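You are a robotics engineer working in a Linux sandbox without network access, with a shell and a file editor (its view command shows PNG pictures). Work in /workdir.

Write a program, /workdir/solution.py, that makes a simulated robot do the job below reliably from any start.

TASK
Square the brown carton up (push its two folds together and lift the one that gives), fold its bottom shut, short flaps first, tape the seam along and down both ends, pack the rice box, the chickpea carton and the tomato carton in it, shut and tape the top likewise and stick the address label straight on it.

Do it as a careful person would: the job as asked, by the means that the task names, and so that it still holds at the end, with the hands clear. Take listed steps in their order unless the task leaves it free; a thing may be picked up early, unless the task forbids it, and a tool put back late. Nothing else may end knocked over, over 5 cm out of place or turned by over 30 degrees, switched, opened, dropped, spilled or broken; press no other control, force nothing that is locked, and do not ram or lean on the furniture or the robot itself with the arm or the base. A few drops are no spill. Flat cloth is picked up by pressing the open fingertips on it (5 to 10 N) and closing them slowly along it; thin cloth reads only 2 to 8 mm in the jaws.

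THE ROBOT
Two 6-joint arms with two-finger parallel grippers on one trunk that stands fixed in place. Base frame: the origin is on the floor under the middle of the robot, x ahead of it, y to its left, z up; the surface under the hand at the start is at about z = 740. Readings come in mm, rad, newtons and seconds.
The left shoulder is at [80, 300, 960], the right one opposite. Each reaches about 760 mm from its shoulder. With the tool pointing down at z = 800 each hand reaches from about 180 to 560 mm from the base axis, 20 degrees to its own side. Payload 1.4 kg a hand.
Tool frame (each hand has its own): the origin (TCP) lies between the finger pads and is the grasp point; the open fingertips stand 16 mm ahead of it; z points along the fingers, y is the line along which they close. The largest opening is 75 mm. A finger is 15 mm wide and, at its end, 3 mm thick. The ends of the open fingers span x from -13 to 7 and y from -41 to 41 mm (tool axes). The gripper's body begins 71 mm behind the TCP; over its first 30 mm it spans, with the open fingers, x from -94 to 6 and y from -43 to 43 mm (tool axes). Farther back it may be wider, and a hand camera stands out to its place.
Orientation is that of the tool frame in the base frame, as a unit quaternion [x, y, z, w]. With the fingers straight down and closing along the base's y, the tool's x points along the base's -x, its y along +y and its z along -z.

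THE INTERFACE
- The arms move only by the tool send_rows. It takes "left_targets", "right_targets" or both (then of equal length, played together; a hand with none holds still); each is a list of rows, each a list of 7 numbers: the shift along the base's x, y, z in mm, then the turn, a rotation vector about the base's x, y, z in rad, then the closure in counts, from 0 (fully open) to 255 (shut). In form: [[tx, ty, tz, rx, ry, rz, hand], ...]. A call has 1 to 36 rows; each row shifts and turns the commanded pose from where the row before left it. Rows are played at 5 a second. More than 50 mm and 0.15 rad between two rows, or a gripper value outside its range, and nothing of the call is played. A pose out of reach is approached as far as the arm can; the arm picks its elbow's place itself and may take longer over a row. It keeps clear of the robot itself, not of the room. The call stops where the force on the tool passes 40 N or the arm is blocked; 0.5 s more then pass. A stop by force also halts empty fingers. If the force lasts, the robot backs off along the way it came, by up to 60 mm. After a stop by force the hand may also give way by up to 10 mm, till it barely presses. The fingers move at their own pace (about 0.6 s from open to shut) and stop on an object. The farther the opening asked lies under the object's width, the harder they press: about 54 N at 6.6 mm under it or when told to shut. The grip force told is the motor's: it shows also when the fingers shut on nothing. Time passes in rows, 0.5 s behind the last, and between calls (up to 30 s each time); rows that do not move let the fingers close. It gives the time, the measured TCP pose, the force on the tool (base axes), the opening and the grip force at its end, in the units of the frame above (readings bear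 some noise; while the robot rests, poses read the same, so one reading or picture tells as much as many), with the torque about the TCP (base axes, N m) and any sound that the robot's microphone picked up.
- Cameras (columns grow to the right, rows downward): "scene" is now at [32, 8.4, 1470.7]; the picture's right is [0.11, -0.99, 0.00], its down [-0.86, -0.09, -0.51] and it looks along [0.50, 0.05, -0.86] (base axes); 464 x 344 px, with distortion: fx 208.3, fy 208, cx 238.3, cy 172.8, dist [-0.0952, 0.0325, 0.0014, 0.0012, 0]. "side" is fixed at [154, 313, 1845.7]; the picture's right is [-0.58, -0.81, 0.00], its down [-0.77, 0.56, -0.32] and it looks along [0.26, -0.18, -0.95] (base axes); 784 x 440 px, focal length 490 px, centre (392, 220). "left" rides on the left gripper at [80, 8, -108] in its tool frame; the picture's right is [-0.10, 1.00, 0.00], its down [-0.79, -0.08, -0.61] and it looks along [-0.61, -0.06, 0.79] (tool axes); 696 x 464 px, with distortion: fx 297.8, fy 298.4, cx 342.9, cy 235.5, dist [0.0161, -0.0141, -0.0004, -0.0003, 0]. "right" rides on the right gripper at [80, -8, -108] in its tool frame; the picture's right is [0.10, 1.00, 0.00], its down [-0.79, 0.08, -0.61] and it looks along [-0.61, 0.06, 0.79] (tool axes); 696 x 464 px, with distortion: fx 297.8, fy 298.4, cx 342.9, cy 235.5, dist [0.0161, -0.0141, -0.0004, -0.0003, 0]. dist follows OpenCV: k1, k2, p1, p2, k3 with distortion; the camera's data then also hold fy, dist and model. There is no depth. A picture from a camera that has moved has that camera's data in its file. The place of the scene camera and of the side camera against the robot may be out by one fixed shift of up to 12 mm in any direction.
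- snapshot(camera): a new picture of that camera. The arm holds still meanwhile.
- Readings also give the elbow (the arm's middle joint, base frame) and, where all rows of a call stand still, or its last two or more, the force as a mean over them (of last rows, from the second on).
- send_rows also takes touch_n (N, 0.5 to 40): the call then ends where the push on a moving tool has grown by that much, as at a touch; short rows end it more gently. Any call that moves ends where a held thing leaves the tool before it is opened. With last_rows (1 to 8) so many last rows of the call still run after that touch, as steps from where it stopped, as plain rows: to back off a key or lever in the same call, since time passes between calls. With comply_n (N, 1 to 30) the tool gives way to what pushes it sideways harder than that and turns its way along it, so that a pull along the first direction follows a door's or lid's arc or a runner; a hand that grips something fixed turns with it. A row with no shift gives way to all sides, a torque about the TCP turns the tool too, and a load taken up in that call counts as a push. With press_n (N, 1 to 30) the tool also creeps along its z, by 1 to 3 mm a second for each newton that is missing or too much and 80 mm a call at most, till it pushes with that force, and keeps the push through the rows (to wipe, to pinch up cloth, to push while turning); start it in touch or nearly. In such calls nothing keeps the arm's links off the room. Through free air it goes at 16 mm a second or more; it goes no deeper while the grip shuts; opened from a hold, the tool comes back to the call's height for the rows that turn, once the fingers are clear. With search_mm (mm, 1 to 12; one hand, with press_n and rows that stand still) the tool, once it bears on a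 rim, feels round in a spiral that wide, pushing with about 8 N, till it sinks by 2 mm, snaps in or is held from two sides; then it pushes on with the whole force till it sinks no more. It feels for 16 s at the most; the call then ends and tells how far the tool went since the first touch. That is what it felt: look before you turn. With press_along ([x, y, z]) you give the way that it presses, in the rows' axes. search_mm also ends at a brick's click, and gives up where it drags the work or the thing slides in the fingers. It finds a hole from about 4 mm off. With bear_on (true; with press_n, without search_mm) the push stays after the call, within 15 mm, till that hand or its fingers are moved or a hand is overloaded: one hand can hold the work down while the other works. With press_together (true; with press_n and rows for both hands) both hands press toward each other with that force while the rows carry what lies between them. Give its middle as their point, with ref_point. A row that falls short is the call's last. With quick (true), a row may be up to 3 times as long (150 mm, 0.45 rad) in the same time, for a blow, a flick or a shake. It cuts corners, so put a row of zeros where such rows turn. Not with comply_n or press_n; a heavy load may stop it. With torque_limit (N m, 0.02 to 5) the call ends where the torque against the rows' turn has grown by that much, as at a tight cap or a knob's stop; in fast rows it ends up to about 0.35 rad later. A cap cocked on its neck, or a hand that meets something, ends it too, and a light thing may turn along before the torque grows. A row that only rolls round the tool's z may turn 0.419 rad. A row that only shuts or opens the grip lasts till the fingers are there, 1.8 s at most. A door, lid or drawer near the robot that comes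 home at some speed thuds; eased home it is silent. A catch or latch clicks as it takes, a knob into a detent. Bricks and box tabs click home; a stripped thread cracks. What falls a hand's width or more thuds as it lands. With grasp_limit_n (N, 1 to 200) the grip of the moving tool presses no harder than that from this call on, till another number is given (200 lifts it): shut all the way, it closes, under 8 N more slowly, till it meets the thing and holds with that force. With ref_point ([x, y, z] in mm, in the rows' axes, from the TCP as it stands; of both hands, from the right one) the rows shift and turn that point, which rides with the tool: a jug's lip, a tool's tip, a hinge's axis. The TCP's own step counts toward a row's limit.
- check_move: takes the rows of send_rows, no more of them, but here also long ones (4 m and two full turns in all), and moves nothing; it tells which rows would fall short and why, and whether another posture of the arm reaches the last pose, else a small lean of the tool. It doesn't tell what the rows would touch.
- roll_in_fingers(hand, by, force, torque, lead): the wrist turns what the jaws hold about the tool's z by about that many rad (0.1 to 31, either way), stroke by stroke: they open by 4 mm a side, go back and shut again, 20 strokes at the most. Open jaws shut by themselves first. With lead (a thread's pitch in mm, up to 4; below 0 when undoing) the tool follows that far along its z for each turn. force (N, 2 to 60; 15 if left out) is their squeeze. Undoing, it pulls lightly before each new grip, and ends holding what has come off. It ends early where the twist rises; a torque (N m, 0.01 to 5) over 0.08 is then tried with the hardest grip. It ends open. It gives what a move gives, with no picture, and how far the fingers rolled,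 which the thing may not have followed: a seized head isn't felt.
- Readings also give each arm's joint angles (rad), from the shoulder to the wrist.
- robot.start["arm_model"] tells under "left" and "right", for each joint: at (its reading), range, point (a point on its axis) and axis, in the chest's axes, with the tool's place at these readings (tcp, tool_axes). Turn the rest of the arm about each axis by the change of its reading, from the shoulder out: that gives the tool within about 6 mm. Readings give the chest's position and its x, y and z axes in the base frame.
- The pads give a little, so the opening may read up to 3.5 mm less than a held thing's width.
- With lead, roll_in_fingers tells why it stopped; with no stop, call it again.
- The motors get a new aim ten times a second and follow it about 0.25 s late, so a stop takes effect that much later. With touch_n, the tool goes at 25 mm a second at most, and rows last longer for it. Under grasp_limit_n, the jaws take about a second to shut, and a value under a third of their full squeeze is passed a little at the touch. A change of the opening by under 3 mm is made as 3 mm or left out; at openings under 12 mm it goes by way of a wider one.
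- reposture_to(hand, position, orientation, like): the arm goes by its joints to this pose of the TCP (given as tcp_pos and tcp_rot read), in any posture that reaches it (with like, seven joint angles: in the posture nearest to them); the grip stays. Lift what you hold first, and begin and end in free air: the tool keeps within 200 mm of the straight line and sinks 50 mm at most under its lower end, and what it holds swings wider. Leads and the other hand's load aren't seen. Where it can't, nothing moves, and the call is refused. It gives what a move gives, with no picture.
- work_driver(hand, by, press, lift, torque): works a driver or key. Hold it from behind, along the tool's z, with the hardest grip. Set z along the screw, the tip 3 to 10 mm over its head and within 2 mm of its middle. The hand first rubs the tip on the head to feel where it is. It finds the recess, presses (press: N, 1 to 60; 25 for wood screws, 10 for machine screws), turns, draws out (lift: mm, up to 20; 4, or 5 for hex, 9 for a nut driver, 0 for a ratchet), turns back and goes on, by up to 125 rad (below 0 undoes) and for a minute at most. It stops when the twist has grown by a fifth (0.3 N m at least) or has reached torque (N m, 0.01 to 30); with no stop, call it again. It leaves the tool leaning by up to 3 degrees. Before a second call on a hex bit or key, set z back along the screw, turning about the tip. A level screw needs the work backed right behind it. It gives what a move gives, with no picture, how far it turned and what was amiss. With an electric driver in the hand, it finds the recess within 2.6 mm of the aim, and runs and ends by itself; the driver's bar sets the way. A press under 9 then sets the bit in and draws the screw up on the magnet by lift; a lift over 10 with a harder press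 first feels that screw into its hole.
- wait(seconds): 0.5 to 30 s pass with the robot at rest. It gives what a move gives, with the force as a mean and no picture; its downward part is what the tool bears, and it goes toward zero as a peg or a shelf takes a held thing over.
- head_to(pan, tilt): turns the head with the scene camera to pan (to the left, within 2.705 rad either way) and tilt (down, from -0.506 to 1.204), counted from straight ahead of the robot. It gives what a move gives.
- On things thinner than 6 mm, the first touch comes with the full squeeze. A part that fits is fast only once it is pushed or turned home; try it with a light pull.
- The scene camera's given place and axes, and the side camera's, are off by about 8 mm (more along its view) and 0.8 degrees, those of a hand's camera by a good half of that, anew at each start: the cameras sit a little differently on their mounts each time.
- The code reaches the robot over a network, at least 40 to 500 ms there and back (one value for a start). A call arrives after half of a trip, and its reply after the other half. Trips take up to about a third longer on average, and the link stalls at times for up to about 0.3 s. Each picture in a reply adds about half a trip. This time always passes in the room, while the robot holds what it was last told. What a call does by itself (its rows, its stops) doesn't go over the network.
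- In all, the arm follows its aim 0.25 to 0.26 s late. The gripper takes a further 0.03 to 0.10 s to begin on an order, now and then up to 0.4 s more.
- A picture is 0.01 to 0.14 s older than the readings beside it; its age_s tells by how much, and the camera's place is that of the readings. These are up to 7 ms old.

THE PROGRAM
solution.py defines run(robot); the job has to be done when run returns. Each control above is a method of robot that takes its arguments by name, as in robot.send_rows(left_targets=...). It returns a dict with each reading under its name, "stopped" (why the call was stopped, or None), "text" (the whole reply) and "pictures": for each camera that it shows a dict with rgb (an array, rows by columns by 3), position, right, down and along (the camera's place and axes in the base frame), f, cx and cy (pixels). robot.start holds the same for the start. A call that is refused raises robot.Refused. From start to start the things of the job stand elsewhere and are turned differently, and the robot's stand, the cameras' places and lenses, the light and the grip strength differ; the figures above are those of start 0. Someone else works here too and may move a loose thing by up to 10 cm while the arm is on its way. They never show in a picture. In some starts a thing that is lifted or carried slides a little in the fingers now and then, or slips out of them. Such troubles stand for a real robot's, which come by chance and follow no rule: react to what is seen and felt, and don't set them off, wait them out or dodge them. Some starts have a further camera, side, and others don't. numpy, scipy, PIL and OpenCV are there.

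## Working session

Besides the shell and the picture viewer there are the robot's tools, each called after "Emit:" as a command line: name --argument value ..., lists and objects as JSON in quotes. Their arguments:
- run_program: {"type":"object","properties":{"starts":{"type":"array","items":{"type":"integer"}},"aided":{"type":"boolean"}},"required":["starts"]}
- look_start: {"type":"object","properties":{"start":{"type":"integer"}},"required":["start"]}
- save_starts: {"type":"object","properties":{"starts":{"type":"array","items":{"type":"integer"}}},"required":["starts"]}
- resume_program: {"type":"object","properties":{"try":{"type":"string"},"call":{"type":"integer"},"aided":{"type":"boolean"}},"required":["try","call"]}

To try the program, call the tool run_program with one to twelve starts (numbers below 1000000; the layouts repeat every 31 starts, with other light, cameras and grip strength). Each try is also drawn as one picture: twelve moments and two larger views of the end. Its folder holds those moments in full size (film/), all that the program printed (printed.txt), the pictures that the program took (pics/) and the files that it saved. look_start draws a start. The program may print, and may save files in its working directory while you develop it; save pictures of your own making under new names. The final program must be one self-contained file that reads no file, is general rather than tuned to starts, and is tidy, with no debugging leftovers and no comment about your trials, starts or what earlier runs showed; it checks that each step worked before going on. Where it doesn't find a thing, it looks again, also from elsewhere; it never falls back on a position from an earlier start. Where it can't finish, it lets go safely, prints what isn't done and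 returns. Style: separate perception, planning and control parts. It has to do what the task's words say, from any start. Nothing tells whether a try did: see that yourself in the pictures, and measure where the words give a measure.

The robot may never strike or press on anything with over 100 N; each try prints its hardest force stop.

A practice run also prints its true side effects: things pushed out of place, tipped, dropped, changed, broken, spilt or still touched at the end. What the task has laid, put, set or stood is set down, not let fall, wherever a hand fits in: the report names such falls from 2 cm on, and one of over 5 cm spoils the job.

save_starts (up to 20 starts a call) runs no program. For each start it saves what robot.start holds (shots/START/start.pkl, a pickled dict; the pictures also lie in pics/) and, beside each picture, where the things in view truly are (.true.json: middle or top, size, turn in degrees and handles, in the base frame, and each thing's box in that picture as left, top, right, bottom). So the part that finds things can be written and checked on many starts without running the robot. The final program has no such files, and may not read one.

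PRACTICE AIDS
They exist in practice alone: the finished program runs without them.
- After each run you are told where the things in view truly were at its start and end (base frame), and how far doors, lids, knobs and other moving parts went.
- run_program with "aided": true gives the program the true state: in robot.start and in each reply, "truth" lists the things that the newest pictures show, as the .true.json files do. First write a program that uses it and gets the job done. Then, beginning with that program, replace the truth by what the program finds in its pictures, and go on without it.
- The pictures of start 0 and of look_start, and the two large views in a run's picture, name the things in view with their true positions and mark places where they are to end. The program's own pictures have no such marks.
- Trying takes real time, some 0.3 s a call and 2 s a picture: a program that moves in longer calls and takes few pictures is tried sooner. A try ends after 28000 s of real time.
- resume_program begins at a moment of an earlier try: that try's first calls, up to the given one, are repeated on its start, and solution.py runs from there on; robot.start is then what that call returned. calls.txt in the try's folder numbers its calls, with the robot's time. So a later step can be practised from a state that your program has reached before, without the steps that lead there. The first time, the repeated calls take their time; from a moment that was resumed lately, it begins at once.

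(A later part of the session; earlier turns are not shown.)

```bash
cd /workdir && cat src/12_things.py; cat src/14_eyes.py
```

```text
# ---------------------------------------------------------------- planning: the things of the job

RICE, CHICKPEA, TOMATO, GUN, FEEDER = "rice box", "chickpea carton", "tomato carton", "tape gun", "label feeder"
ITEMS = {RICE: (135, 56, 40), CHICKPEA: (125, 56, 42), TOMATO: (95, 54, 38)}
HAND_FOR = {RICE: "left", CHICKPEA: "left", TOMATO: "right", GUN: "right"}

# The gun's frame, as it lies: x to its nose, z up, the origin in the middle of its outline.
GUN_PARTS = [Box((-89, -17, 0), (128, 26, 36)), Box((36, 7.5, 0), (104, 104, 58)), Box((112, -30, 0), (82, 62, 58))]
GUN_HEIGHT, GUN_WEIGHT, GUN_MASS_CENTRE = 29.0, 4.4, vec(20, 0, 0)
ROLLER, ROLLER_RADIUS = vec(141.5, -50.5, 0), 12.0

# The feeder in the frame of the label that lies on it: y away from the label's free end.
LABEL = (76.0, 114.0)
FEEDER_HEIGHT = 75.0
FEEDER_PARTS = [Box((0, 26, -37.5), (120, 118, 75)), Box((0, 0, 0), LABEL + (3,))]


class Carton:
    """The carton's measures and where it is. Its frame: x along the seams, y from its top to its bottom."""
    LENGTH, WIDTH, BOARD, FLAP = 240.0, 170.0, 3.5, 85.0
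    SHORT_HINGE, LONG_HINGE, END = 47.0, 50.5, 123.5

    SPREAD, CREASED, BENT, FOLDED = -38.0, 92.0, 40.0, 50.0  # the angles to which flaps spring back

    def __init__(self, xy, psi, tip=0, flat=False, shut=0, short=0.0, long=(0.0, 0.0), skew=0.0):
        """psi: heading of its x. tip: 0, 180 or 360 on a side, 90 bottom up, 270 upright. shut: how many ends are taped.
        short, long: how far the upper flaps are folded in, of the long ones the near one first.
        skew: how far the end walls are out of square, as they can be till a flap is folded."""
        self.psi, self.tip, self.flat, self.shut, self.short, self.long = psi, tip, flat, shut, short, long
        self.limp = not (flat or shut or short)
        self.skew = skew * self.limp
        self.folded, self.open = min(long) > 0, (tip, shut) in ((90, 0), (270, 1))
        self.left = turn(EZ, psi)[:, 0]
        self.ahead = np.cross(self.left, EZ)
        self.axes = turn(EZ, psi) @ turn(EX, tip)
        flaps = [self.BOARD / 2 if shut > k else 68.0 if self.folded and shut == k else self.FLAP for k in (0, 1)]
        bottom, top = self.LONG_HINGE + vec(*flaps)
        if flat:
            self.local = Box((-self.WIDTH / 2, 0, 0), (self.LENGTH + self.WIDTH, bottom + top, 14))
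        else:
            self.local = Box((0, (bottom - top) / 2, 0),
                             (self.LENGTH + 2 * self.BOARD, bottom + top, self.WIDTH + 2 * self.BOARD))
        self.centre = vec(xy[0], xy[1], TABLE - np.min(self.local.corners() @ self.axes[2]))
        self.pose = self.centre, self.axes
        self.box = self.local.moved(self.pose)
        self.rim = self.centre[2] + self.LONG_HINGE + self.BOARD / 2  # the upper face when it stands shut

    def but(self, **changes):
        return Carton(**{**dict(xy=self.centre, psi=self.psi, tip=self.tip, flat=self.flat, shut=self.shut,
                                short=self.short, long=self.long, skew=self.skew), **changes})

    def taped(self):
        return self.but(shut=1 if self.tip == 90 else 2, short=0.0, long=(0.0, 0.0))

    def untaped(self):
        return self.but(shut=0 if self.tip == 90 else 1, short=self.CREASED, long=(self.FOLDED,) * 2)

    def other_ways_up(self):
        return [self.but(tip=tip) for tip in ((90, 180, 270, 360) if self.shut else (0, 90)) if tip != self.tip]

    def with_long_flap(self, away, angle):
        return self.but(long=(self.long[0], angle) if away > 0 else (angle, self.long[1]))

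    def distance(self, other):
        """How far a corner lies at most from that of the carton in another place."""
        return np.linalg.norm(self.box.corners() - other.box.corners(), axis=1).max()

    def point(self, left, ahead, height):
        """A point by its offsets from the carton's middle and its height in the base frame."""
        return self.centre * vec(1, 1, 0) + self.left * left + self.ahead * ahead + EZ * height

    def offsets(self, point):
        """How far a point lies to the left of the middle of the upper face, ahead of it and over it."""
        d = point - self.point(0, 0, self.rim)
        return vec(d @ self.left, d @ self.ahead, d[2])

    def parts(self):
        overhang = Box(self.box.centre - self.left * self.overhang(self.WIDTH), 2 * self.box.half, self.box.axes)
        return [self.box] + [overhang] * (self.tip == 0) + [self.short_flap(side, self.short) for side in (1, -1) if self.short < 0]

    def overhang(self, height):
        """How far it leans out to the right at a height, while it lies on its side."""
        return max(height * np.sin(np.radians(self.skew)), 0.0) * (self.tip == 0)

    def solids(self):
        """The corners of its convex parts."""
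        if self.flat:
            return [Box(self.point(-self.WIDTH / 2, 0, TABLE + 4), (2 * self.local.half[0] + 3, 2 * self.local.half[1], 8), self.psi).corners()]
        if self.open and not self.limp:
            flaps = [self.short_flap(side, self.short) for side in (1, -1)] + list(map(self.long_flap, (-1, 1), self.long))
            return [part.corners() for part in [self.body()] + flaps]
        corners = self.local.corners()
        corners = corners + (corners[:, 2:] + self.local.half[2] * (self.tip == 0)) * (turn(EY, -self.skew) @ EZ - EZ)
        return [corners @ self.axes.T + self.centre]

    def body(self):
        """All of the standing carton that is below its upper flaps."""
        height = self.rim - TABLE
        return Box(self.point(0, 0, TABLE + height / 2), 2 * self.local.half * vec(1, 0, 0) + vec(0, self.WIDTH + 7, height), self.psi)

    def inside(self):
        return Box(self.point(0, 0, TABLE + 30), (self.LENGTH, self.WIDTH, 50), self.psi)

    def on_long_flap(self, away, angle, along, out):
        """A point of the upper far (away = 1) or near (away = -1) long flap when that is folded in by the angle."""
        up = EZ * np.cos(np.radians(angle)) - self.ahead * away * np.sin(np.radians(angle))
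        return self.point(along, away * self.WIDTH / 2, self.rim - self.BOARD / 2) + up * out

    def on_short_flap(self, side, angle, across, out):
        """A point of the upper left (side = 1) or right (side = -1) short flap when that is folded in by the angle."""
        up = EZ * np.cos(np.radians(angle)) - self.left * side * np.sin(np.radians(angle))
        return self.point(side * self.LENGTH / 2, across, self.rim - 1.5 * self.BOARD) + up * out

    def short_flap(self, side, angle):
        return Box(self.on_short_flap(side, angle, 0, self.FLAP / 2), (self.BOARD, self.WIDTH, self.FLAP),
                   turn(self.ahead, side * angle) @ turn(EZ, self.psi))

    def shell(self):
        """The walls and the flaps of the open carton."""
        height = 2 * self.LONG_HINGE
        return [part for k in (1, -1) for part in (
            Box(self.point(0, k * (self.WIDTH + self.BOARD) / 2, self.centre[2] + self.FLAP / 2),
                (self.LENGTH, self.BOARD, height + self.FLAP), self.psi),
            Box(self.point(k * (self.LENGTH + self.BOARD) / 2, 0, self.centre[2]), (self.BOARD, self.WIDTH, height), self.psi),
            self.short_flap(k, self.short))]

    def long_flap(self, away, angle):
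        return Box(self.on_long_flap(away, angle, 0, self.FLAP / 2), (self.LENGTH, self.BOARD, self.FLAP),
                   turn(self.left, -away * angle) @ turn(EZ, self.psi))


class Room:
    """Where everything is believed to be."""
    FIXED = [Box((800, 0, TABLE - 100), (1200, 2400, 200)), Box((0, 0, 850), (320, 830, 84)),
             Box((0, 0, 1200), (70, 70, 700)), Box((60, 300, 930), (110, 110, 130)), Box((60, -300, 930), (110, 110, 130))]

    def __init__(self):
        self.poses = {}
        self.sizes = dict(ITEMS)  # length, width and height as each item lies
        self.carton = None
        self.edge = 250.0  # the table's front

    def imagined(self, carton, *without):
        """The room as it would be with that carton and without the named things."""
        room = copy.copy(self)
        room.carton, room.poses = carton, {name: pose for name, pose in self.poses.items() if name not in without}
        return room

    @property
    def carton_in_way(self):
        return self.carton is not None and not self.carton.flat

    def parts(self, name):
        return {GUN: GUN_PARTS, FEEDER: FEEDER_PARTS}.get(name) or [Box((0, 0, 0), self.sizes[name])]

    def boxes(self, *without):
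        """The obstacles but for the named ones."""
        found = [part.moved(pose) for name, pose in self.poses.items() if name not in without for part in self.parts(name)]
        if "carton" not in without:
            found += self.carton.parts() if self.carton else [Box((600, 0, TABLE), (800, 1600, 160))]
        back = Box((self.edge + 600, -50, TABLE + 200), (400, 560, 400))
        return found + [back] + self.FIXED[("table" in without):]

    def lay_on_side(self, name):
        length, width, height = self.sizes[name]
        self.sizes[name], self.poses[name] = (length, height, width), raised(self.poses[name], (width - height) / 2)

    def spheres(self, name, pose):
        return np.vstack([part.moved(pose).spheres() for part in self.parts(name)])


# ---------------------------------------------------------------- perception: finding the things

# The cameras are checked on the robot itself: on its top, and on the end of a finger (tool frame, y from its pad).
PLATFORM = Box((45, 0, 892), (224, 816, 0)).corners()[::2]
FINGER_END = np.array([(5.4, 0, 16), (-2.7, 0, 16), (5.4, 2.6, 16), (-26, 0, -10), (6, 7.6, -10), (6, 0, -10)])
COLOUR_OF = {RICE: "orange", CHICKPEA: "yellow", TOMATO: "red"}
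STRIPE = 9.0  # an item's face is pale along one edge


def appearance(name, pose, size):
    """Pairs of a colour and the solids that show it, each hiding those before it; the last is the sharpest."""
    def box(centre, measures):
        return Box(centre, measures).moved(pose).corners()

    if name == GUN:
        roll = compose(pose, (GUN_PARTS[1].centre, np.eye(3)))
        return [("orange", [disc(roll[0], 55, roll[1], 48)]),
                ("red", [box((-89, -16.7, 0), (128, 23, 34)), disc(roll[0] + 26 * roll[1][:, 2], 37, roll[1])])]
    if name == FEEDER:
        return [("dark", [box((0, 26, -39), (106, 108, 72))]), ("white", [box((0, 0, 0), LABEL + (0,))[::2]])]
    return [(COLOUR_OF[name], [box((0, 0, 0), size)])]


def layers_of(name, pose, size, evidence):
    """The same with the evidence for each colour; an item also has to stand out from what is around it."""
    layers = [(evidence[colour], solids) for colour, solids in appearance(name, pose, size)]
    if name in ITEMS:
        return [(-layers[0][0], [Box((0, 0, 0), size + vec(44, 44, 0)).moved(pose).corners()])] + layers
    return layers


def evidence_for(name, colours, rim):
    if name in ITEMS:
        return {COLOUR_OF[name]: colours.filled(COLOUR_OF[name], rim, rim)}
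    if name == FEEDER:
        return {"dark": colours["dark"], "white": colours.filled("white", rim + 3)}
    return {colour: colours.filled(colour, 3) for colour in ("orange", "red")}


def placed(x):
    """A pose from x, y, heading and height, and from two tilts if they are given."""
    return vec(x[0], x[1], x[3]), turn(EZ, x[2]) @ pose_of([0, 0, 0, *x[4:], 0, 0, 0])[1]


def parameters(pose):
    return vec(pose[0][0], pose[0][1], heading(pose[1][:, 0]), pose[0][2])


class Eyes:
    """Looks with the head's camera and the hands' ones, and tells the room what it finds."""
    TILT = 1.1

    def __init__(self, hands, room):
        self.hands, self.room = hands, room
        self.mounts, self.greys, self.pan = {}, {}, None
        self.brown = None  # where the scene camera sees the carton's colour without the carton

    def scene(self, pan=0.0):
        if pan != self.pan:
            self.hands.robot.head_to(pan=pan, tilt=self.TILT)
            self.count()  # DEV
            self.pan = pan
        picture = self.hands.picture("scene")
        if "scene" not in self.mounts:
            self.check_head(View(picture, 1.0))
        view = View(picture, 1.0, self.mounts["scene"])
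        return view, Colours(view, view.covered(self.arms(), 10), self.greys["scene"])

    def hand_view(self, hand):
        view = View(self.hands.picture(hand), 0.6, self.mounts[hand])
        return view, Colours(view, self.behind_fingers(view, hand), self.greys[hand])

    def behind_fingers(self, view, hand):
        return view.covered(self.hands.spheres(hand)[:2 * len(FINGER) + 12], 1)

    def arms(self):
        """Spheres that fill both arms down to their feet."""
        found = []
        for hand in HANDS:
            spheres, base = self.hands.spheres(hand), np.append(ARM[hand].base, 45)
            found += [spheres, np.linspace(spheres[-1], base, 6)[1:], base + np.outer((-40, 70), (0, 0, 1, 0))]
        return np.vstack(found)

    # ---- the first look

    def survey(self):
        self.mounts.pop("scene", None)
        view, colours = self.scene()
        self.room.edge = self.table_edge(view, colours)
        self.room.carton = self.flat_carton(view, colours)
        self.room.poses.clear()
        for name in (GUN, FEEDER, *ITEMS):
            self.find(name, (view, colours))
        things = self.room.carton.solids() + [solid for name in self.room.poses for solid in self.solids(name)]
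        before_table = view.on_level(view.pixels(), TABLE)[..., 0] < self.room.edge + 6
        brown = (colours["card"] > -0.2) & colours.known & (cv2.dilate(view.mask(things), np.ones((9, 9))) == 0)
        self.brown = before_table | (cv2.dilate(brown.astype(np.uint8), np.ones((3, 3))) > 0)

    def check_head(self, view):
        warm, hidden = view.rgb @ vec(1.5, 0, -1), view.covered(self.arms(), 0) | ~view.inside
        evidence = (1.7 - warm / np.median(warm[~hidden & (view.mask([PLATFORM]) > 0)])) * ~hidden
        self.calibrate("scene", view, hidden, evidence, [PLATFORM], (7, 7, 10, 0.6, 0.6, 0.6))

    def check_hand(self, hand):
        view, (p, R) = View(self.hands.picture(hand), 0.6), self.hands.pose(hand)
        ends = [(FINGER_END + EY * self.hands.opening(hand) / 2) * vec(1, side, 1) @ R.T + p for side in (1, -1)]
        self.calibrate(hand, view, self.behind_fingers(view, hand) | ~view.inside, -1.2 * np.log(view.rgb.sum(2) + 20),
                       ends, (4, 4, 5, 0.45, 0.45, 0.45))

    def calibrate(self, camera, view, hidden, evidence, solids, leeway):
        """Finds how a camera sits on its mount, and how it shows the grey table."""
        def shown(error):
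            p, R = compose(compose(view.told, inverse(pose_of(error))), inverse(view.told))
            return [solid @ R.T + p for solid in solids]

        mount, found = snap(view, evidence.astype(np.float32), shown, np.zeros(6), leeway, 13)
        print('   mount', camera, mount, round(found, 2))  # DEV
        pixels = view.rgb[(view.mask([Box((520, 0, TABLE), (300, 900, 0)).corners()]) > 0) & ~hidden]
        warm = (pixels[:, 0] - pixels[:, 2]) / (pixels[:, 0] + pixels[:, 2] + 10)
        pixels = pixels[warm < np.percentile(warm, 10) + 0.08]
        self.greys[camera] = np.median(pixels[pixels[:, 1] > 0.7 * np.median(pixels[:, 1])], 0)
        self.mounts[camera] = mount if found > 0.25 else np.zeros(6)

    @staticmethod
    def table_edge(view, colours):
        share = np.mean(view.sample(colours["grey"], grid((206, -400, TABLE), 2 * EX, 4 * EY, 140, 200)) > 0, 1)
        return 206.0 + 2 * np.argmax(np.minimum(share[:-12], share[12:]) > 0.15)

    def flat_carton(self, view, colours):
        card, grey = colours["card"], colours["grey"]

        def look(x):
            carton = Carton(x[:2], x[2], flat=True)
            return [(grey, [Box(carton.box.centre, 2 * carton.box.half + (50, 50, 0), x[2]).corners()]), (card, carton.solids())]

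        _, mean, x = search(view, look, [(450, 80, psi) for psi in range(50, 135, 8)], 70)
        x, found = snap(view, card, lambda x: look(x)[1][1], x, (20, 20, 5), 7)
        print('   flat carton', x, round(mean, 2), round(found, 2))  # DEV
        if mean < 0.4 or found < 0.35:
            raise Failure("the flat carton is not to be seen")
        return Carton(x[:2], x[2], flat=True)

    # ---- loose things

    def solids(self, name):
        return [solid for _, solids in appearance(name, self.room.poses[name], self.room.sizes.get(name)) for solid in solids]

    def on_table(self, name, sight=None):
        """Looks for a thing all over the table; the head turns if it does not show straight ahead."""
        return any(self.locate(name, *(sight if sight and not pan else self.scene(pan))) for pan in (0.0, 0.6, -0.6))

    def find(self, name, sight=None):
        if not self.on_table(name, sight):
            raise Failure("the %s is not to be seen" % name)

    def locate(self, name, view, colours):
        room, size = self.room, self.room.sizes.get(name)
        height = TABLE + (GUN_HEIGHT if name == GUN else FEEDER_HEIGHT if name == FEEDER else size[2] / 2)
        others = [solid for other in (GUN, FEEDER) if other != name and other in room.poses for solid in self.solids(other)]
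        free = (view.mask(others + (room.carton.solids() if room.carton_in_way else [])) == 0) \
            & (np.abs(view.on_level(view.pixels(), height)[..., 0] - room.edge - 250) < 310)
        evidence = {colour: image * free for colour, image in evidence_for(name, colours, 2).items()}

        def look(x):
            return layers_of(name, placed(x), size, evidence)

        turns = range(-175, 180 if name == GUN else 0, 10)
        x = search(view, look, [(450, y, yaw, height) for y in (-450, 0, 450) for yaw in turns], 90)[2]
        _, mean, x = search(view, look, [x + vec(0, 0, yaw, 0) for yaw in range(-12, 13, 3)], 6)
        x, _ = snap(view, look(x)[-1][0], lambda x: look(x)[-1][1], x, (10, 10, 4, 0.01), 3)
        self.told(name, x, mean, size)  # DEV
        if mean < {GUN: 0.3, FEEDER: 0.45}.get(name, 0.55):
            return False
        if name in ITEMS and name in room.poses:
            before = heading(room.poses[name][1][:, 0])
            x[2] = before + wrap(x[2] - before, 180)
        room.poses[name] = placed(x)
        return True

    def close_up(self, hand, name):
        """A thing's pose as the hand's readings would have it, or None if it is not about where it was thought to be."""
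        view, colours = self.hand_view(hand)
        size, evidence, guess = self.room.sizes.get(name), evidence_for(name, colours, 10), parameters(self.room.poses[name])
        _, mean, x = search(view, lambda x: layers_of(name, placed(x), size, evidence),
                            [guess + vec(0, 0, yaw, 0) for yaw in (-12, -6, 0, 6, 12)], 40)
        if name in ITEMS:
            size, evidence = size - STRIPE * EY, {COLOUR_OF[name]: colours.filled(COLOUR_OF[name], 5)}
        evidence = layers_of(name, placed(x), size, evidence)[-1][0]

        def solids(x):
            return appearance(name, placed(x), size)[-1][1]

        x, found = snap(view, evidence, solids, np.append(x, (0, 0)), (12, 12, 6, 2 if name == GUN else 6, 1.5, 1.5), 15)
        p, R = placed(x)
        if name in ITEMS:
            pale = [np.median(view.sample(view.rgb, grid(p + R @ (size * vec(-0.3, side / 2, 0.5) + side * 3 * EY), R[:, 0] * 2,
                                                          R[:, 1] * side, 30, 4))[..., 2]) for side in (1, -1)]
            p = p + R[:, 1] * STRIPE / 2 * np.sign(pale[0] - pale[1])
        self.told(name, np.concatenate([p[:2], x[2:]]), mean, found)  # DEV
        if mean < 0.3 or found < 0.3 or np.linalg.norm(x[:2] - guess[:2]) > 35:
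            return None
        return p, turn(EZ, x[2])

    def share(self, hand, colour, solid):
        """How much of a solid shows a colour, and not in deep shade, to a hand's camera."""
        view, colours = self.hand_view(hand)
        mask = view.mask([solid])
        return np.sum((colours.filled(colour, 5) > 0) * (colours["dark"] < -0.3) * mask) / max(mask.sum(), 1)

    # ---- the carton

    def card(self, view, colours):
        things = view.mask([solid for name in self.room.poses for solid in self.solids(name)])
        return colours["card"] * (~self.brown & (things == 0))

    def fit_carton(self, view, evidence, carton, reach=45, again=2):
        """The carton where it shows best near its expected place: the evidence for it, whether it is plain, and the carton."""
        def at(x):
            return carton.but(xy=x[:2], psi=x[2], skew=x[3])

        def solids(x):
            return at(x).solids()

        skews = (0,) if not carton.limp else (8, 22) if carton.tip == 0 else (-12, 0, 12)
        guesses = [(*carton.centre[:2], carton.psi + yaw * reach / 45, skew) for yaw in (0, -9, 9, -20, 20) for skew in skews]
        x = search(view, lambda x: [(evidence, solids(x))], guesses, reach)[2]
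        x, found = snap(view, evidence, solids, x, (10, 10, 4, 15), 6)
        score, mean, _ = slide(view, [(evidence, solids(x))], 0)
        self.told_carton(at(x), x, score, mean, found)  # DEV
        if abs(x[2] - carton.psi) > 14 and again:
            return self.fit_carton(view, evidence, at(x), reach, again - 1)
        return score, mean > 0.45 and found > 0.35, at(x)

    def face(self, view, corner, along, across):
        """A strip of a face of the carton: how bright it is, and how much warmer its middle is than its sides."""
        r, _, b = np.moveaxis(view.sample(view.rgb, grid(corner, along / 54, across / 40, 55, 41)) / self.greys["scene"], -1, 0)
        warm = (r - b) / (r + b + 0.08)
        return np.median(r[:, :12]), warm[:, 17:24].mean(1) - np.median(warm[:, [0, 1, 39, 40]])

    def right_way_up(self, view, c):
        """An open top is dark, and the tape shows on the face where it is."""
        if c.flat or c.short:
            return True
        depth, corner = np.ptp(c.box.corners() @ c.ahead), c.box.centre * vec(1, 1, 0) - c.left * 80 + EZ * c.box.corners()[:, 2].max()
        light, top = self.face(view, corner - c.ahead * 65, c.left * 160, c.ahead * 130)
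        near = self.face(view, corner - c.ahead * depth / 2 - EZ * 25, c.left * 160, -EZ * 127)[1]
        print('     faces', c.tip, round(light, 2), round(np.median(top), 2), round(np.median(near), 2))  # DEV
        return (light < 0.96) == c.open and (np.median(near) > 0.11) == (c.tip == 360) and \
            (np.median(top) > 0.13) == ((c.tip, c.shut) in ((90, 1), (270, 2)))

    def find_carton(self, *states):
        """Finds the carton in the likeliest of these states. Gives the number of that one, or None if it does not show."""
        view, colours = self.scene()
        evidence = self.card(view, colours)
        fits = [self.fit_carton(view, evidence, state) for state in states or [self.room.carton]]
        best = int(np.argmax([score * (1 + (len(fits) > 1 and self.right_way_up(view, carton))) for score, _, carton in fits]))
        if not fits[best][1]:
            return None
        self.room.carton = fits[best][2]
        return best

    def carton_moved(self):
        """Whether the carton, which the arms may hide in part, is clearly elsewhere than it was seen before."""
        view, colours = self.scene()
        evidence, before = self.card(view, colours), self.room.carton
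        there = self.fit_carton(view, evidence, before, 0)
        score, _, now = self.fit_carton(view, evidence, before)
        return now.distance(before) > 14 and (score > there[0] + 0.05 * abs(score) or there[1] and there[2].distance(before) > 14)

    def find_roller(self, carton, centre):
        """How far along the seam and ahead of it the gun's roller is, by the black end that it turns to the camera."""
        view = self.scene()[0]

        def arc(radius, angles):
            return [(carton.left * np.sin(a) - EZ * np.cos(a)) * radius - carton.ahead * 25 for a in np.radians(angles)]

        places = grid(centre - carton.left * 24 - carton.ahead * 30, carton.left * 1.5, carton.ahead * 1.5, 33, 41)
        light = np.log(view.rgb[..., 0] + 8)
        black, beside = ([view.sample(light, places + d) for d in points] for points in (
            arc(6, (-70, -25, 25, 70)), arc(21, (-60, -30, 0, 30, 60))))
        contrast = cv2.GaussianBlur(np.mean(beside, 0) - np.mean(black, 0), (5, 5), 0) * (1 - 0.25 * np.linspace(-1, 1, 41) ** 2)
        best = np.unravel_index(np.argmax(contrast), contrast.shape)
        self.told_roller(carton, places[best], contrast[best])  # DEV
        return carton.offsets(places[best])[:2] if contrast[best] > 0.5 else None

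    def taped_share(self):
        """How much of the upper seam has tape on both its sides."""
        view, c = self.scene()[0], self.room.carton
        share = np.mean(self.face(view, c.point(-108, -60, c.rim), c.left * 216, c.ahead * 120)[1] > 0.13)
        print('   taped', round(share, 2))  # DEV
        return share

    def find_label(self):
        """The label's offsets on the carton's top and its angle to the seam, or None if it is not there."""
        view, colours = self.scene()
        c, white = self.room.carton, colours.filled("white", 5)

        def solids(x):
            return appearance(FEEDER, placed([*x, c.rim]), None)[-1][1]

        white = np.where(view.mask(c.solids()) > 0, white, -1).astype(np.float32)
        _, mean, x = search(view, lambda x: [(white, solids(x))], [(*c.centre[:2], c.psi + yaw) for yaw in range(0, 180, 10)], 30)
        x, _ = snap(view, white, solids, x, (10, 10, 6), 3)
        found = np.append(c.offsets(np.append(x[:2], 0))[:2], wrap(x[2] - c.psi - 90, 180))
        print('   label', found, round(mean, 2))  # DEV
        return found if mean > 0.4 else None
```

```bash
cd /workdir && cat dev.py; ls runs | tail -8
```

```text
# ---- development hooks
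import pickle, os, sys
np.set_printoptions(precision=1, suppress=True, linewidth=200)
DEV = dict(n=0, truth={}, last_truth={}, log=[])
_LOG = None
_print = print
def print(*a, **k):
    global _LOG
    if _LOG is None: _LOG = open('log.txt', 'w')
    _print(*a, **k, file=_LOG, flush=True)
def _trace(s, part):
    DEV['n'] += 1
    o = s.read
    extra = [l for l in o['text'].split('\n') if not l.startswith(('stops so far', 'clock', 'left_', 'right_', 'chest', 'head pan')) and 'joints allow' not in l]
    out = '%3d t%5.1f' % (DEV['n'], o['clock'])
    for h in part:
        p, R = s.pose(h)
        out += ' | %s %s e%s r%s F%s o%.1f' % (h[0], np.round(s.aim[h][0]).astype(int), p - s.aim[h][0], np.round(np.degrees(rotvec(R @ s.aim[h][1].T))).astype(int), np.round(s.force(h)).astype(int), s.opening(h))
    print(out.replace('  ', ' ').replace('[ ', '['), _short(' ; '.join(extra))[:300])
    DEV['log'].append((DEV['n'], {k: v for k, v in o.items() if k not in ('pictures', 'text')}, dict(s.aim), dict(s.closure)))
    if not DRY: pickle.dump(DEV['log'], open('reads.pkl', 'wb'))
def _seen(s, camera, reply):
    DEV['n'] += 1
    for t in reply.get('truth', []) or []:
        DEV['truth'][t['name']] = t
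    DEV['last_truth'] = {t['name']: t for t in reply.get('truth', []) or []}
    pic = reply['pictures'][camera]
    if DRY: return
    cv2.imwrite('p%03d_%s.jpg' % (DEV['n'], camera), pic['rgb'][:, :, ::-1] if camera in ('scene', 'side') else pic['rgb'][::-1, ::-1, ::-1], [1, 92])
    pickle.dump(dict(pic=pic, truth=DEV['last_truth'], tag=DEV.pop('tag', {}), room=room_state(s.room), held=dict(s.held), read={k: v for k, v in s.read.items() if k not in ('pictures', 'text', 'arm_model')}), open('p%03d_%s.pkl' % (DEV['n'], camera), 'wb'))
    print('%3d picture %s' % (DEV['n'], camera))
Hands.trace = _trace
Hands.seen = _seen
def _tilt(s, part):
    if DEV.get('tilts') and not DRY and abs(part[-1][1][2, 1]) > 0.02:
        s.picture('scene'); T = DEV['last_truth']; out = []
        for w in ('front', 'back'):
            a, b = (T.get('brown carton %s %s flap' % (w, e)) for e in ('top', 'bottom'))
            if a and b: d = np.array(b['pivot']) - a['pivot']; out.append(round(np.degrees(np.arctan2(d[2], -d[0]))))
        print('     tilt', out, 'h', round(part[-1][0][2] - TABLE), 'turn', round(np.degrees(np.arcsin(part[-1][1][2, 1]))), angles(T))
Hands.tilt = _tilt
def _short(t):
    import re
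    t = re.sub(r'stopped in row (\d+) \((\w)\w+ hand\): the force on the tool changed by as much.*?tool got', r'TOUCH\1\2', t)
    t = t.replace(' (the readings are from after the stop); the commanded pose is now the measured one', '').replace('the force on the tool passed its limit at', 'FORCE')
    return t.replace(' hand out of reach, approached as far as the arm can', ' OUT').replace(' (1 is at the shoulder)', '')
DRY = 'dry' in os.getcwd()
if DRY: Strip.correct = lambda *a: 0; Hands.span = lambda s: 250; Job.arrived = lambda *a: None; Hands.bear = lambda s, h, p, f: s.go(h, p); Hands.heard = lambda s: 'rip'; Squaring.span = lambda *a: 0
LOCAL = {'': ('centre', (0, 0, -86.75)), ' back wall': ('centre', (0, 0, 86.75)), ' left wall': ('centre', (121.75, 0, 0)), ' right wall': ('centre', (-121.75, 0, 0))}
for _e, _k in ((' top flap', -1), (' bottom flap', 1)):
    LOCAL.update({' front' + _e: ('pivot', (0, 50.5 * _k, -86.75)), ' back' + _e: ('pivot', (0, 50.5 * _k, 86.75)), ' left' + _e: ('pivot', (121.75, 47 * _k, 0)), ' right' + _e: ('pivot', (-121.75, 47 * _k, 0))})
def true_carton(T, c):
    """the carton c moved to where the truth has it; and the worst misfit"""
    pairs = []
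    for n, (key, loc) in LOCAL.items():
        t = T.get('brown carton' + n)
        if t is None: continue
        loc = np.array(loc, float)
        if c.flat:
            k = (loc[2] + 86.75) / 173.5; loc = vec(np.clip(loc[0], -120, 120) - 170 * k, loc[1], 0)
        pairs.append((loc, np.array(t[key])))
        if 'front' in n or 'back' in n:
            if 'flap' in n: a = np.array(t['axis']); a = a * np.sign(a @ c.left); pairs += [(loc + EX * k, np.array(t[key]) + a * k) for k in (-120, 120)]
    if len(pairs) < 2: return None, 0
    A = np.array([turn(EX, c.tip) @ a for a, b in pairs]); B = np.array([b for a, b in pairs])
    a, b = A - A.mean(0), B - B.mean(0)
    psi = np.degrees(np.arctan2(np.sum(a[:, 0] * b[:, 1] - a[:, 1] * b[:, 0]), np.sum(a[:, :2] * b[:, :2])))
    R = turn(EZ, psi); new = c.but(xy=B.mean(0) - R @ A.mean(0), psi=psi)
    return new, np.abs(new.centre + A @ R.T - B).max()
def angles(T):
    return ' '.join('%s=%d' % (''.join(w[0] for w in n.split()[2:]), t['now']) for n, t in sorted(T.items()) if 'now' in t)
EDGES = np.array([(545,368,235),(552,356,228),(528,469,284),(583,406,332),(570,358,288),(659,227,276),(680,339,320),(583,266,280),(649,341,324),(689,317,300),(538,325,228),(592,394,268),(608,245,296),(734,218,378),(542,345,276),(584,454,284),(577,229,228),(618,220,270),(504,272,288),(570,258,272),(658,221,268),(635,267,268),(674,339,336),(639,257,304),(606,314,270),(520,308,240),(564,332,232),(571,268,276),(669,275,328),(620,358,328),(629,171,284)])
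TNAME = {GUN: 'red tape gun', FEEDER: 'address label'}
def _count(s): DEV['n'] += 1
def _told(s, name, x, *a):
    t = DEV['last_truth'].get(TNAME.get(name, name)); err = ''
    if t: err = 'ERR %s %d' % (vec(x[0], x[1], x[3]) - t['centre'], wrap(x[2] - t['yaw'], 180 if name in ITEMS else 360))
    print('   saw', name[:4], np.round(x[:3]).astype(int), [round(float(v), 2) for v in a if np.isscalar(v)], err)
def _told_carton(s, c, x, score, mean, found):
    DEV['fits'] = DEV.get('fits', []) + [(c, x, score, mean, found)]
def _report(s, kind, result):
    T = DEV['last_truth']; fits = DEV.pop('fits', []); c = max(fits, key=lambda f: f[2])[0]
    new, miss = true_carton(T, c) if T else (None, 0)
    print('   %s=%s tip %d' % (kind, result, c.tip), c.centre[:2], '%.1f' % c.psi, 'skew %d' % c.skew if c.skew else '', c.long if max(c.long) else '', ' '.join('(%d %.2f %.2f)' % f[2:] for f in fits),
          'ERR %s %.1f miss %d' % ((c.centre - new.centre)[:2], c.psi - new.psi, miss) if new else '', angles(T))
    return result
_find_carton, _carton_moved = Eyes.find_carton, Eyes.carton_moved
Eyes.find_carton = lambda s, *a: _report(s, 'C', _find_carton(s, *a))
Eyes.carton_moved = lambda s: _report(s, 'moved', _carton_moved(s))
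def _told_roller(s, carton, place, contrast):
    T = DEV['last_truth']; tr = true_roller(s.hands, carton, T) if T else None; new = true_carton(T, carton)[0] if T else None
    print('     ROLLER seen', carton.offsets(place), round(float(contrast), 2), 'true', tr, 'carton off', new and carton.offsets(new.centre)[:2], new and round(new.psi - carton.psi, 1))
def _peek(s):
    s.scene(); T = DEV['last_truth']
    if T:
        new, miss = true_carton(T, s.room.carton)
        print('   peek', new and s.room.carton.offsets(new.centre)[:2], new and round(new.psi - s.room.carton.psi, 1), 'tilt', T.get('brown carton', {}).get('tilt'), angles(T))
Eyes.count, Eyes.told, Eyes.told_carton, Eyes.told_roller, Eyes.peek = _count, _told, _told_carton, _told_roller, _peek
class DryEyes:
    def __init__(s, H, room): s.H, s.room, s.mounts, s.labelled = H, room, {}, False
    def check_hand(s, hand): pass
    def survey(s):
        T = {t['name']: t for t in s.H.robot.start['truth']}; room = s.room
        for n in list(ITEMS) + [GUN, FEEDER]: t = T[TNAME.get(n, n)]; room.poses[n] = np.array(t['centre']), turn(EZ, t['yaw'])
        room.carton = true_carton(T, Carton((0, 0), 90, flat=True))[0]
        room.edge = float(min(EDGES, key=lambda e: np.linalg.norm(room.poses[FEEDER][0][:2] - e[:2]))[2])
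        print('   edge', room.edge)
    def find(s, n): pass
    def on_table(s, n): return True
    def close_up(s, hand, n):
        s.H.robot.width = 0 if n == FEEDER else 2 * s.room.parts(n)[0].half[1] - 1
        return s.room.poses[n]
    def share(s, hand, colour, solid): return 0.2
    def find_carton(s, *states):
        if states: s.room.carton = states[0]
        return 0
    def carton_moved(s): return False
    def find_roller(s, *a): return None
    def taped_share(s): return 1.0
    def find_label(s):
        was, s.labelled = s.labelled, True
        return 1 if was else None
    def peek(s): pass
def true_roller(H, c, T):
    g = compose(H.pose('right'), inverse(TAPING_GRASP)); t = T.get('red tape gun')
    if not t or 'handles' not in t: return None
    d = unit(np.array(t['handles'][0]) - t['centre']); d0 = unit(g[1] @ vec(-93.2, -17.6, 0)); Rt = Rot.from_rotvec(np.cross(d0, d)).as_matrix() @ g[1]
    return (true_carton(T, c)[0] or c).offsets(np.array(t['centre']) + Rt @ ROLLER)
def roller(strip, plan):
    if not DRY: print('     roller', plan.roller(strip.hands.pose('right')), 'off', plan.offset)
if DRY: Eyes = DryEyes
def room_state(room):
    return dict(vars(room), carton=room.carton and {k: getattr(room.carton, k) for k in ('centre', 'psi', 'tip', 'flat', 'shut', 'short', 'long', 'skew')})
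def load_room(room, st):
    vars(room).update(st); c = st['carton'] and dict(st['carton'])
    if c: c['tip'] = int(c['tip'])
    room.carton = c and Carton(c.pop('centre'), **c)
    return room
def mark(J, k, label=''):
    st = dict(k=k, hands={k: v for k, v in vars(J.hands).items() if k not in ('robot', 'room', 'read')}, room=room_state(J.room), holding=J.holding, gun_home=J.gun_home, packing=J.packing,
              workplace=J.workplace and (J.workplace.flat.centre, J.workplace.keep_clear, J.workplace.flat.psi), truth=DEV['truth'], eyes={k: v for k, v in vars(J.eyes).items() if k not in ('H', 'hands', 'room')})
    pickle.dump(st, open('state%03d.pkl' % DEV['n'], 'wb')); print('=== MARK', DEV['n'], 'step', k, label, 't', round(J.hands.read['clock']))
def resume(robot, run, call):
    import glob
    J = Job(robot); d = glob.glob('/workdir/runs/%s*' % run)[0]; st = pickle.load(open(d + '/state%03d.pkl' % call, 'rb'))
    vars(J.hands).update(st['hands']); load_room(J.room, st['room']); J.holding, J.gun_home, DEV['truth'] = st['holding'], st['gun_home'], st['truth']; vars(J.eyes).update(st['eyes']); J.packing = st['packing']
    if st['workplace']: J.workplace = Workplace.__new__(Workplace); J.workplace.flat = Carton(st['workplace'][0], st['workplace'][2], flat=True); J.workplace.keep_clear = st['workplace'][1]; f = J.workplace.flat; m = f.centre + f.left * Squaring.OUTSIDE; J.workplace.side = Carton(m, f.psi, skew=18); J.workplace.standing = f.but(flat=False, tip=90, xy=(min(m[0], max(435, J.room.edge + 92)), m[1]))
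    DEV['log'] = [x for x in pickle.load(open(d + '/reads.pkl', 'rb')) if x[0] <= call]; DEV['n'] = call
    return J, st['k']
def steps(J, first=0, last=99, tries=3):
    for k, (name, step) in list(enumerate(J.steps() + [('gun back', J.return_gun)]))[first:last + 1]:
        mark(J, k, name); J.persist(step, tries)
    mark(J, k + 1, 'end')
def run(robot):
    import traceback
    try: exp(robot)
    except BaseException: print('!!! ' + traceback.format_exc()[-700:])
069_start124
069_start126
069_start133
069_start148
070_start133
071_start148
072_start148
073_start148
```

```bash
cd /workdir && awk '/^=== MARK 411/{f=1} f' runs/073_start148/log.txt | grep -v picture | cut -c1-210 | head -110
```

```text
=== MARK 411 step 13 tape the top t 762
    plan Carrying 1.0
412 t766.8 | l [435 169 812] e[-2.7 1.1 1.3] r[0 0 0] F[1 0 0] o0.0 
413 t770.6 | r [436 -178 812] e[0.9 0.3 0.1] r[0 0 -1] F[-1 0 1] o0.0 
   moved=False tip 270 [439.8  -4.8] 90.2  (50.0, 50.0) (4604 0.76 0.91) (4604 0.76 0.91) ERR [ 4.2 -0.4] 0.0 miss 2 bbf=90 btf=48 fbf=90 ftf=49 lbf=89 ltf=94 lw=87 rbf=89 rtf=88 rw=87
415 t772.2 | l [435 139 812] e[-0.3 -1.3 -0.6] r[0 0 0] F[1 0 0] o0.0 | r [436 -148 812] e[-0.8 0.6 0.8] r[0 0 0] F[1 1 0] o0.0 
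416 t774.3 | l [438 130 804] e[0. 0. 0.] r[0 0 0] F[-3 10 2] o0.0 | r [438 -135 809] e[0. 0. 0.] r[0 0 0] F[0 -8 3] o0.0 
417 t775.7 | l [441 106 812] e[0. 0. 0.] r[0 0 0] F[0 9 -1] o0.0 | r [445 -158 817] e[0. 0. 0.] r[0 0 0] F[-2 -6 -2] o0.0 
418 t777.1 | l [448 58 811] e[0. 0. 0.] r[0 0 0] F[-3 12 2] o0.0 | r [463 -205 817] e[0. 0. 0.] r[0 0 0] F[-3 -7 0] o0.0 
419 t778.6 | l [453 23 800] e[0. 0. 0.] r[0 0 0] F[-4 15 5] o0.0 | r [477 -240 809] e[0. 0. 0.] r[0 0 0] F[-1 -8 4] o0.0 
420 t779.8 | l [453 23 793] e[0. 0. 0.] r[0 0 0] F[-1 11 4] o0.0 | r [479 -240 802] e[0. 0. 0.] r[0 0 0] F[0 -8 2] o0.0 
   spans [241 242 242 242 242]
421 t782.0 | l [441 61 812] e[-5. -18.8 13.1] r[-5 -1 -3] F[0 -1 -1] o0.0 | r [474 -285 812] e[-9.5 12.6 5.3] r[4 2 1] F[-1 0 0] o0.0 
   C=0 tip 270 [ 461.5 -114.1] 94.9  (50.0, 50.0) (4828 0.82 0.93) ERR [4.2 1.8] 0.2 miss 3 bbf=90 btf=48 bw=92 ftf=49 lbf=89 ltf=94 lw=87 rbf=89 rtf=88 rw=87
423 t787.5 | l [230 520 990] e[-0.3 -0.1 0. ] r[0 0 0] F[0 0 -1] o0.0 
424 t791.1 | r [230 -520 990] e[0.4 -0.1 0. ] r[0 -1 0] F[1 -1 -1] o0.0 
   saw tape [ 465 -633   29] [0.83] ERR [ 5.5  0.2 -0. ] 2
   C=0 tip 270 [ 461.6 -114.8] 95.1  (50.0, 50.0) (4648 0.78 0.94) ERR [4.6 1.5] 0.3 miss 3 btf=48 rtf=88 rw=87
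    plan Taking 0.32
427 t797.8 | r [435 -670 839] e[-0.7 0.  0.6] r[0 0 0] F[-2 2 0] o60.5 
   saw tape [ 455 -627   31] [0.55, 0.83] ERR [-4.7  5.5 -2.4] 4
429 t799.3 | r [426 -665 810] e[0.3 1.8 -2.1] r[0 0 0] F[0 -1 1] o60.5 
   saw tape [ 457 -627   31] [0.57, 0.77] ERR [-3.3  6.1 -3.5] 4
431 t801.2 | r [427 -665 760] e[-0.5 -1.4 2.4] r[0 0 0] F[-1 1 1] o60.5 
432 t803.0 | r [427 -665 760] e[0.8 -2.5 2.3] r[0 0 0] F[1 -1 1] o21.8 
433 t804.4 | r [433 -662 836] e[-5.4 -5. -4.4] r[-1 2 0] F[3 -4 -5] o21.8 
    plan Taping 0.72
434 t812.2 | r [496 -414 1007] e[-2.9 -1.1 -15.4] r[1 4 0] F[2 0 -4] o21.8 
435 t813.9 | r [496 -414 964] e[-2.7  1.5 -16.1] r[1 4 0] F[2 -1 -4] o21.8 
     roller [-210.8    0.5  -73.5] off [ 0.  0. 10.]
436 t816.3 | r [494 -412 909] e[0. 0. 0.] r[0 0 0] F[1 -1 -1] o21.8 right OUT: row 2 (row 2: joint 4 at its end; short by 11.0 mm and 0.017 rad) ; TOUCH2r
     roller [-203.6   -0.4 -109. ] off [ 0.  0. 10.]
     ROLLER seen [-197.6    5.6  -92.5] 1.31 true [-194.5    7.8  -90.5] carton off [-0.3 -4.4] -0.2
438 t818.7 | r [488 -391 1034] e[-2.1  0.7 -13. ] r[-1 3 0] F[0 -1 -5] o21.8 
     roller [-186.9    3.2   12.5] off [-6.  -6.  -6.5]
439 t823.9 | l [456 -52 934] e[-0.6 0.4 0.4] r[0 0 0] F[0 0 0] o74.9 
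440 t827.0 | l [445 -39 842] e[14.7 -15.2 17.8] r[-5 -4 -1] F[1 1 9] o74.6 
441 t828.2 | l [438 -29 830] e[20.7 -23.9 26.4] r[-7 -5 -1] F[1 2 20] o74.6 
442 t829.2 | l [438 -29 829] e[20.5 -23.9 27.3] r[-7 -5 -1] F[1 2 21] o74.6 
443 t830.5 | r [486 -368 1025] e[-1.8  0.9 -15.2] r[-1 3 0] F[0 -1 -3] o21.8 
     roller [-163.1    3.3    1.3] off [-6.  -6.  -6.5]
     ROLLER seen [-163.1    0.3    1.3] 1.06 true [-161.7    4.1    0.1] carton off [-0.3 -4.1] -0.1
445 t832.4 | r [489 -367 964] e[-2.1 -0. -12.8] r[-1 3 0] F[0 0 -3] o21.8 
     roller [-164.2    4.   -56.8] off [-6.  -3.  -6.5]
446 t834.1 | r [487 -339 965] e[-2.1 -0.6 -15. ] r[-1 3 1] F[0 0 -4] o21.8 
     roller [-136.2    3.6  -57.9] off [-6.  -3.  -6.5]
447 t835.7 | r [481 -321 957] e[2.3 -19.4 -7.3] r[-8 0 -4] F[0 -6 -3] o21.8 heard: rip
     roller [-130.3    0.4  -55.1] off [-6.  -3.  -6.5]
448 t839.0 | r [481 -316 1006] e[3.4 -22.3 -8.3] r[-9 0 -5] F[0 -6 -3] o21.8 heard: snap, rip, rip
     roller [-134.7    2.3   -7.5] off [-0.8 -3.  -6.5]
449 t840.7 | r [490 -378 1127] e[-6.4 21.2 -25.5] r[8 7 4] F[0 0 -5] o21.8 heard: snap
!!! Failure('the tape has parted')
450 t842.5 | l [457 -40 907] e[-0.1 -1.2 -0.2] r[0 0 0] F[2 -2 -1] o74.9 
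451 t843.7 | r [465 -361 1155] e[-5.8 20.3 -22.3] r[8 6 5] F[1 -1 -5] o21.8 
452 t849.4 | r [441 -667 835] e[-6.4 -3.3 -4. ] r[-1 1 0] F[1 -1 -4] o21.8 
453 t850.8 | r [441 -668 782] e[-6.9 -1.9 -7.2] r[-1 2 0] F[1 0 -4] o21.8 
454 t852.3 | r [436 -670 763] e[0. 0. 0.] r[0 0 0] F[0 1 -1] o21.8 TOUCH1r
   rests -0.8999971781468048
455 t854.1 | r [436 -670 763] e[-0.7 0.8 -0.7] r[0 0 0] F[1 -1 0] o60.0 
456 t855.4 | r [435 -670 839] e[1. 0.3 1.2] r[0 0 0] F[0 0 0] o60.0 
457 t860.5 | l [230 520 990] e[0.4 0. 0.2] r[0 0 0] F[-2 -1 -1] o74.9 
458 t866.4 | r [230 -520 990] e[-0.8 0.4 -1.5] r[0 0 0] F[2 -2 0] o60.0 
   saw tape [ 475 -639   29] [0.83] ERR [ 5.7 -0.9 -0. ] 1
    plan Moving 0.46
460 t872.3 | r [413 -692 841] e[-0.1 -0.6 2.6] r[0 0 0] F[1 -1 0] o60.0 
   saw tape [ 469 -636   29] [0.73, 0.89] ERR [-0.1  1.9 -6. ] 2
462 t873.7 | r [407 -690 808] e[-1.3 1.3 -3.7] r[1 0 0] F[1 -2 -1] o60.0 
   saw tape [ 471 -634   29] [0.67, 0.95] ERR [ 1.9  4.1 -7.1] 2
464 t875.6 | r [410 -688 759] e[0.6 -0.1 2. ] r[0 0 0] F[0 0 0] o60.0 
465 t877.7 | r [410 -688 759] e[0.8 -0.1 2. ] r[0 0 0] F[-2 2 0] o21.8 
466 t879.2 | r [417 -685 836] e[-6.1 -5. -5.6] r[-1 2 0] F[-1 3 -4] o21.8 
467 t880.2 | r [407 -671 837] e[-5.9 -4.1 -5.2] r[-2 2 0] F[2 -4 -4] o21.8 
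468 t881.6 | r [407 -672 784] e[-8.2 -3.9 -3.3] r[-2 2 0] F[0 0 -4] o21.8 
469 t883.6 | r [403 -676 761] e[0. 0. 0.] r[0 0 0] F[0 1 1] o21.8 TOUCH1r
   rests -5.399995744786111
470 t885.4 | r [403 -676 761] e[0.1 0. 0.8] r[0 0 0] F[0 1 0] o59.8 
471 t886.6 | r [399 -675 841] e[0.9 1.3 -1.7] r[1 0 0] F[-1 0 -1] o59.8 
472 t891.3 | r [230 -520 990] e[-1.1 -0.6 0.9] r[0 0 0] F[1 -1 1] o59.8 
   saw tape [ 468 -625   30] [0.84] ERR [ 5.2  0.1 -0. ] 2
   C=0 tip 270 [ 461.7 -114.5] 95.0  (50.0, 50.0) (4676 0.79 0.93) ERR [5.2 0.3] 0.3 miss 1 rtf=88 rw=87
    plan Taking 0.48
475 t897.9 | r [438 -662 839] e[0.6 -0.4 1.4] r[0 0 0] F[-2 2 0] o59.8 
   saw tape [ 458 -620   32] [0.55, 0.83] ERR [-4.8  4.8 -2.2] 4
477 t899.4 | r [429 -659 810] e[-0.8 1.5 -2.3] r[0 0 0] F[1 -3 0] o59.8 
   saw tape [ 459 -620   32] [0.57, 0.78] ERR [-4.3  5.1 -3.4] 4
479 t901.2 | r [430 -658 761] e[-0.3 -0.9 2.7] r[0 0 0] F[0 -1 0] o59.8 
480 t903.1 | r [430 -658 761] e[0.8 -1.6 2.5] r[0 0 0] F[1 0 1] o21.8 
481 t904.5 | r [435 -656 836] e[-5.6 -4.1 -4.4] r[-1 2 0] F[1 -1 -5] o21.8 
    plan Taping 0.71
482 t912.3 | r [496 -414 1007] e[-2.8 -0.5 -15.6] r[1 4 0] F[1 -1 -5] o21.8 
483 t913.8 | r [496 -414 964] e[-3.9  1.9 -16.1] r[1 4 0] F[-1 -1 -2] o21.8 
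     roller [-210.2   -1.1  -73.5] off [ 0.  0. 10.]
484 t916.0 | r [495 -413 914] e[0. 0. 0.] r[0 0 0] F[0 1 0] o21.8 right OUT: row 2 (row 2: joint 4 at its end; short by 16.0 mm and 0.0 rad)
     roller [-210.7    2.6 -107.8] off [ 0.  0. 10.]
     ROLLER seen [-204.7    8.6  -92.5] 1.12 true [-201.6   11.2  -90.9] carton off [-0.7 -4.6] -0.1
486 t918.4 | r [488 -390 1035] e[-0.1 0.5 -6.8] r[0 1 0] F[-1 -1 -4] o21.8 
     roller [-186.8    9.5   19. ] off [-6.  -6.  -5.3]
487 t923.6 | l [456 -52 934] e[-0.1 1.  0.4] r[0 0 0] F[-3 1 0] o74.9 
488 t926.6 | l [445 -39 842] e[13.7 -15.2 17. ] r[-5 -4 -1] F[0 2 12] o74.6 
489 t927.9 | l [438 -29 830] e[19.6 -23.9 26.2] r[-7 -5 -1] F[0 3 19] o74.6 
490 t929.1 | l [438 -29 829] e[19. -23.7 26.7] r[-7 -5 -1] F[0 3 22] o74.6 
491 t930.3 | r [486 -367 1026] e[-0.4 0.3 -8.3] r[0 2 0] F[0 0 -3] o21.8 
     roller [-162.8    9.1    8.8] off [-6.  -6.  -5.3]
     ROLLER seen [-161.3    6.1    8.8] 0.87 true [-160.9   11.4    9.4] carton off [-0.6 -4.2] -0.1
493 t932.3 | r [489 -369 965] e[-1.1 0. -7. ] r[0 2 0] F[-1 0 -4] o21.8 
     roller [-163.1    9.6  -50.5] off [-7.5 -3.  -5.3]
494 t934.0 | r [487 -340 966] e[-0.9 -0.4 -8.6] r[-1 2 0] F[1 -1 -6] o21.8 
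     roller [-136.1    9.6  -51.4] off [-7.5 -3.  -5.3]
495 t935.6 | r [482 -322 958] e[3.5 -19.2 -1.8] r[-7 -1 -5] F[2 -6 -4] o21.8 heard: rip
     roller [-129.1    7.2  -49.1] off [-7.5 -3.  -5.3]
```

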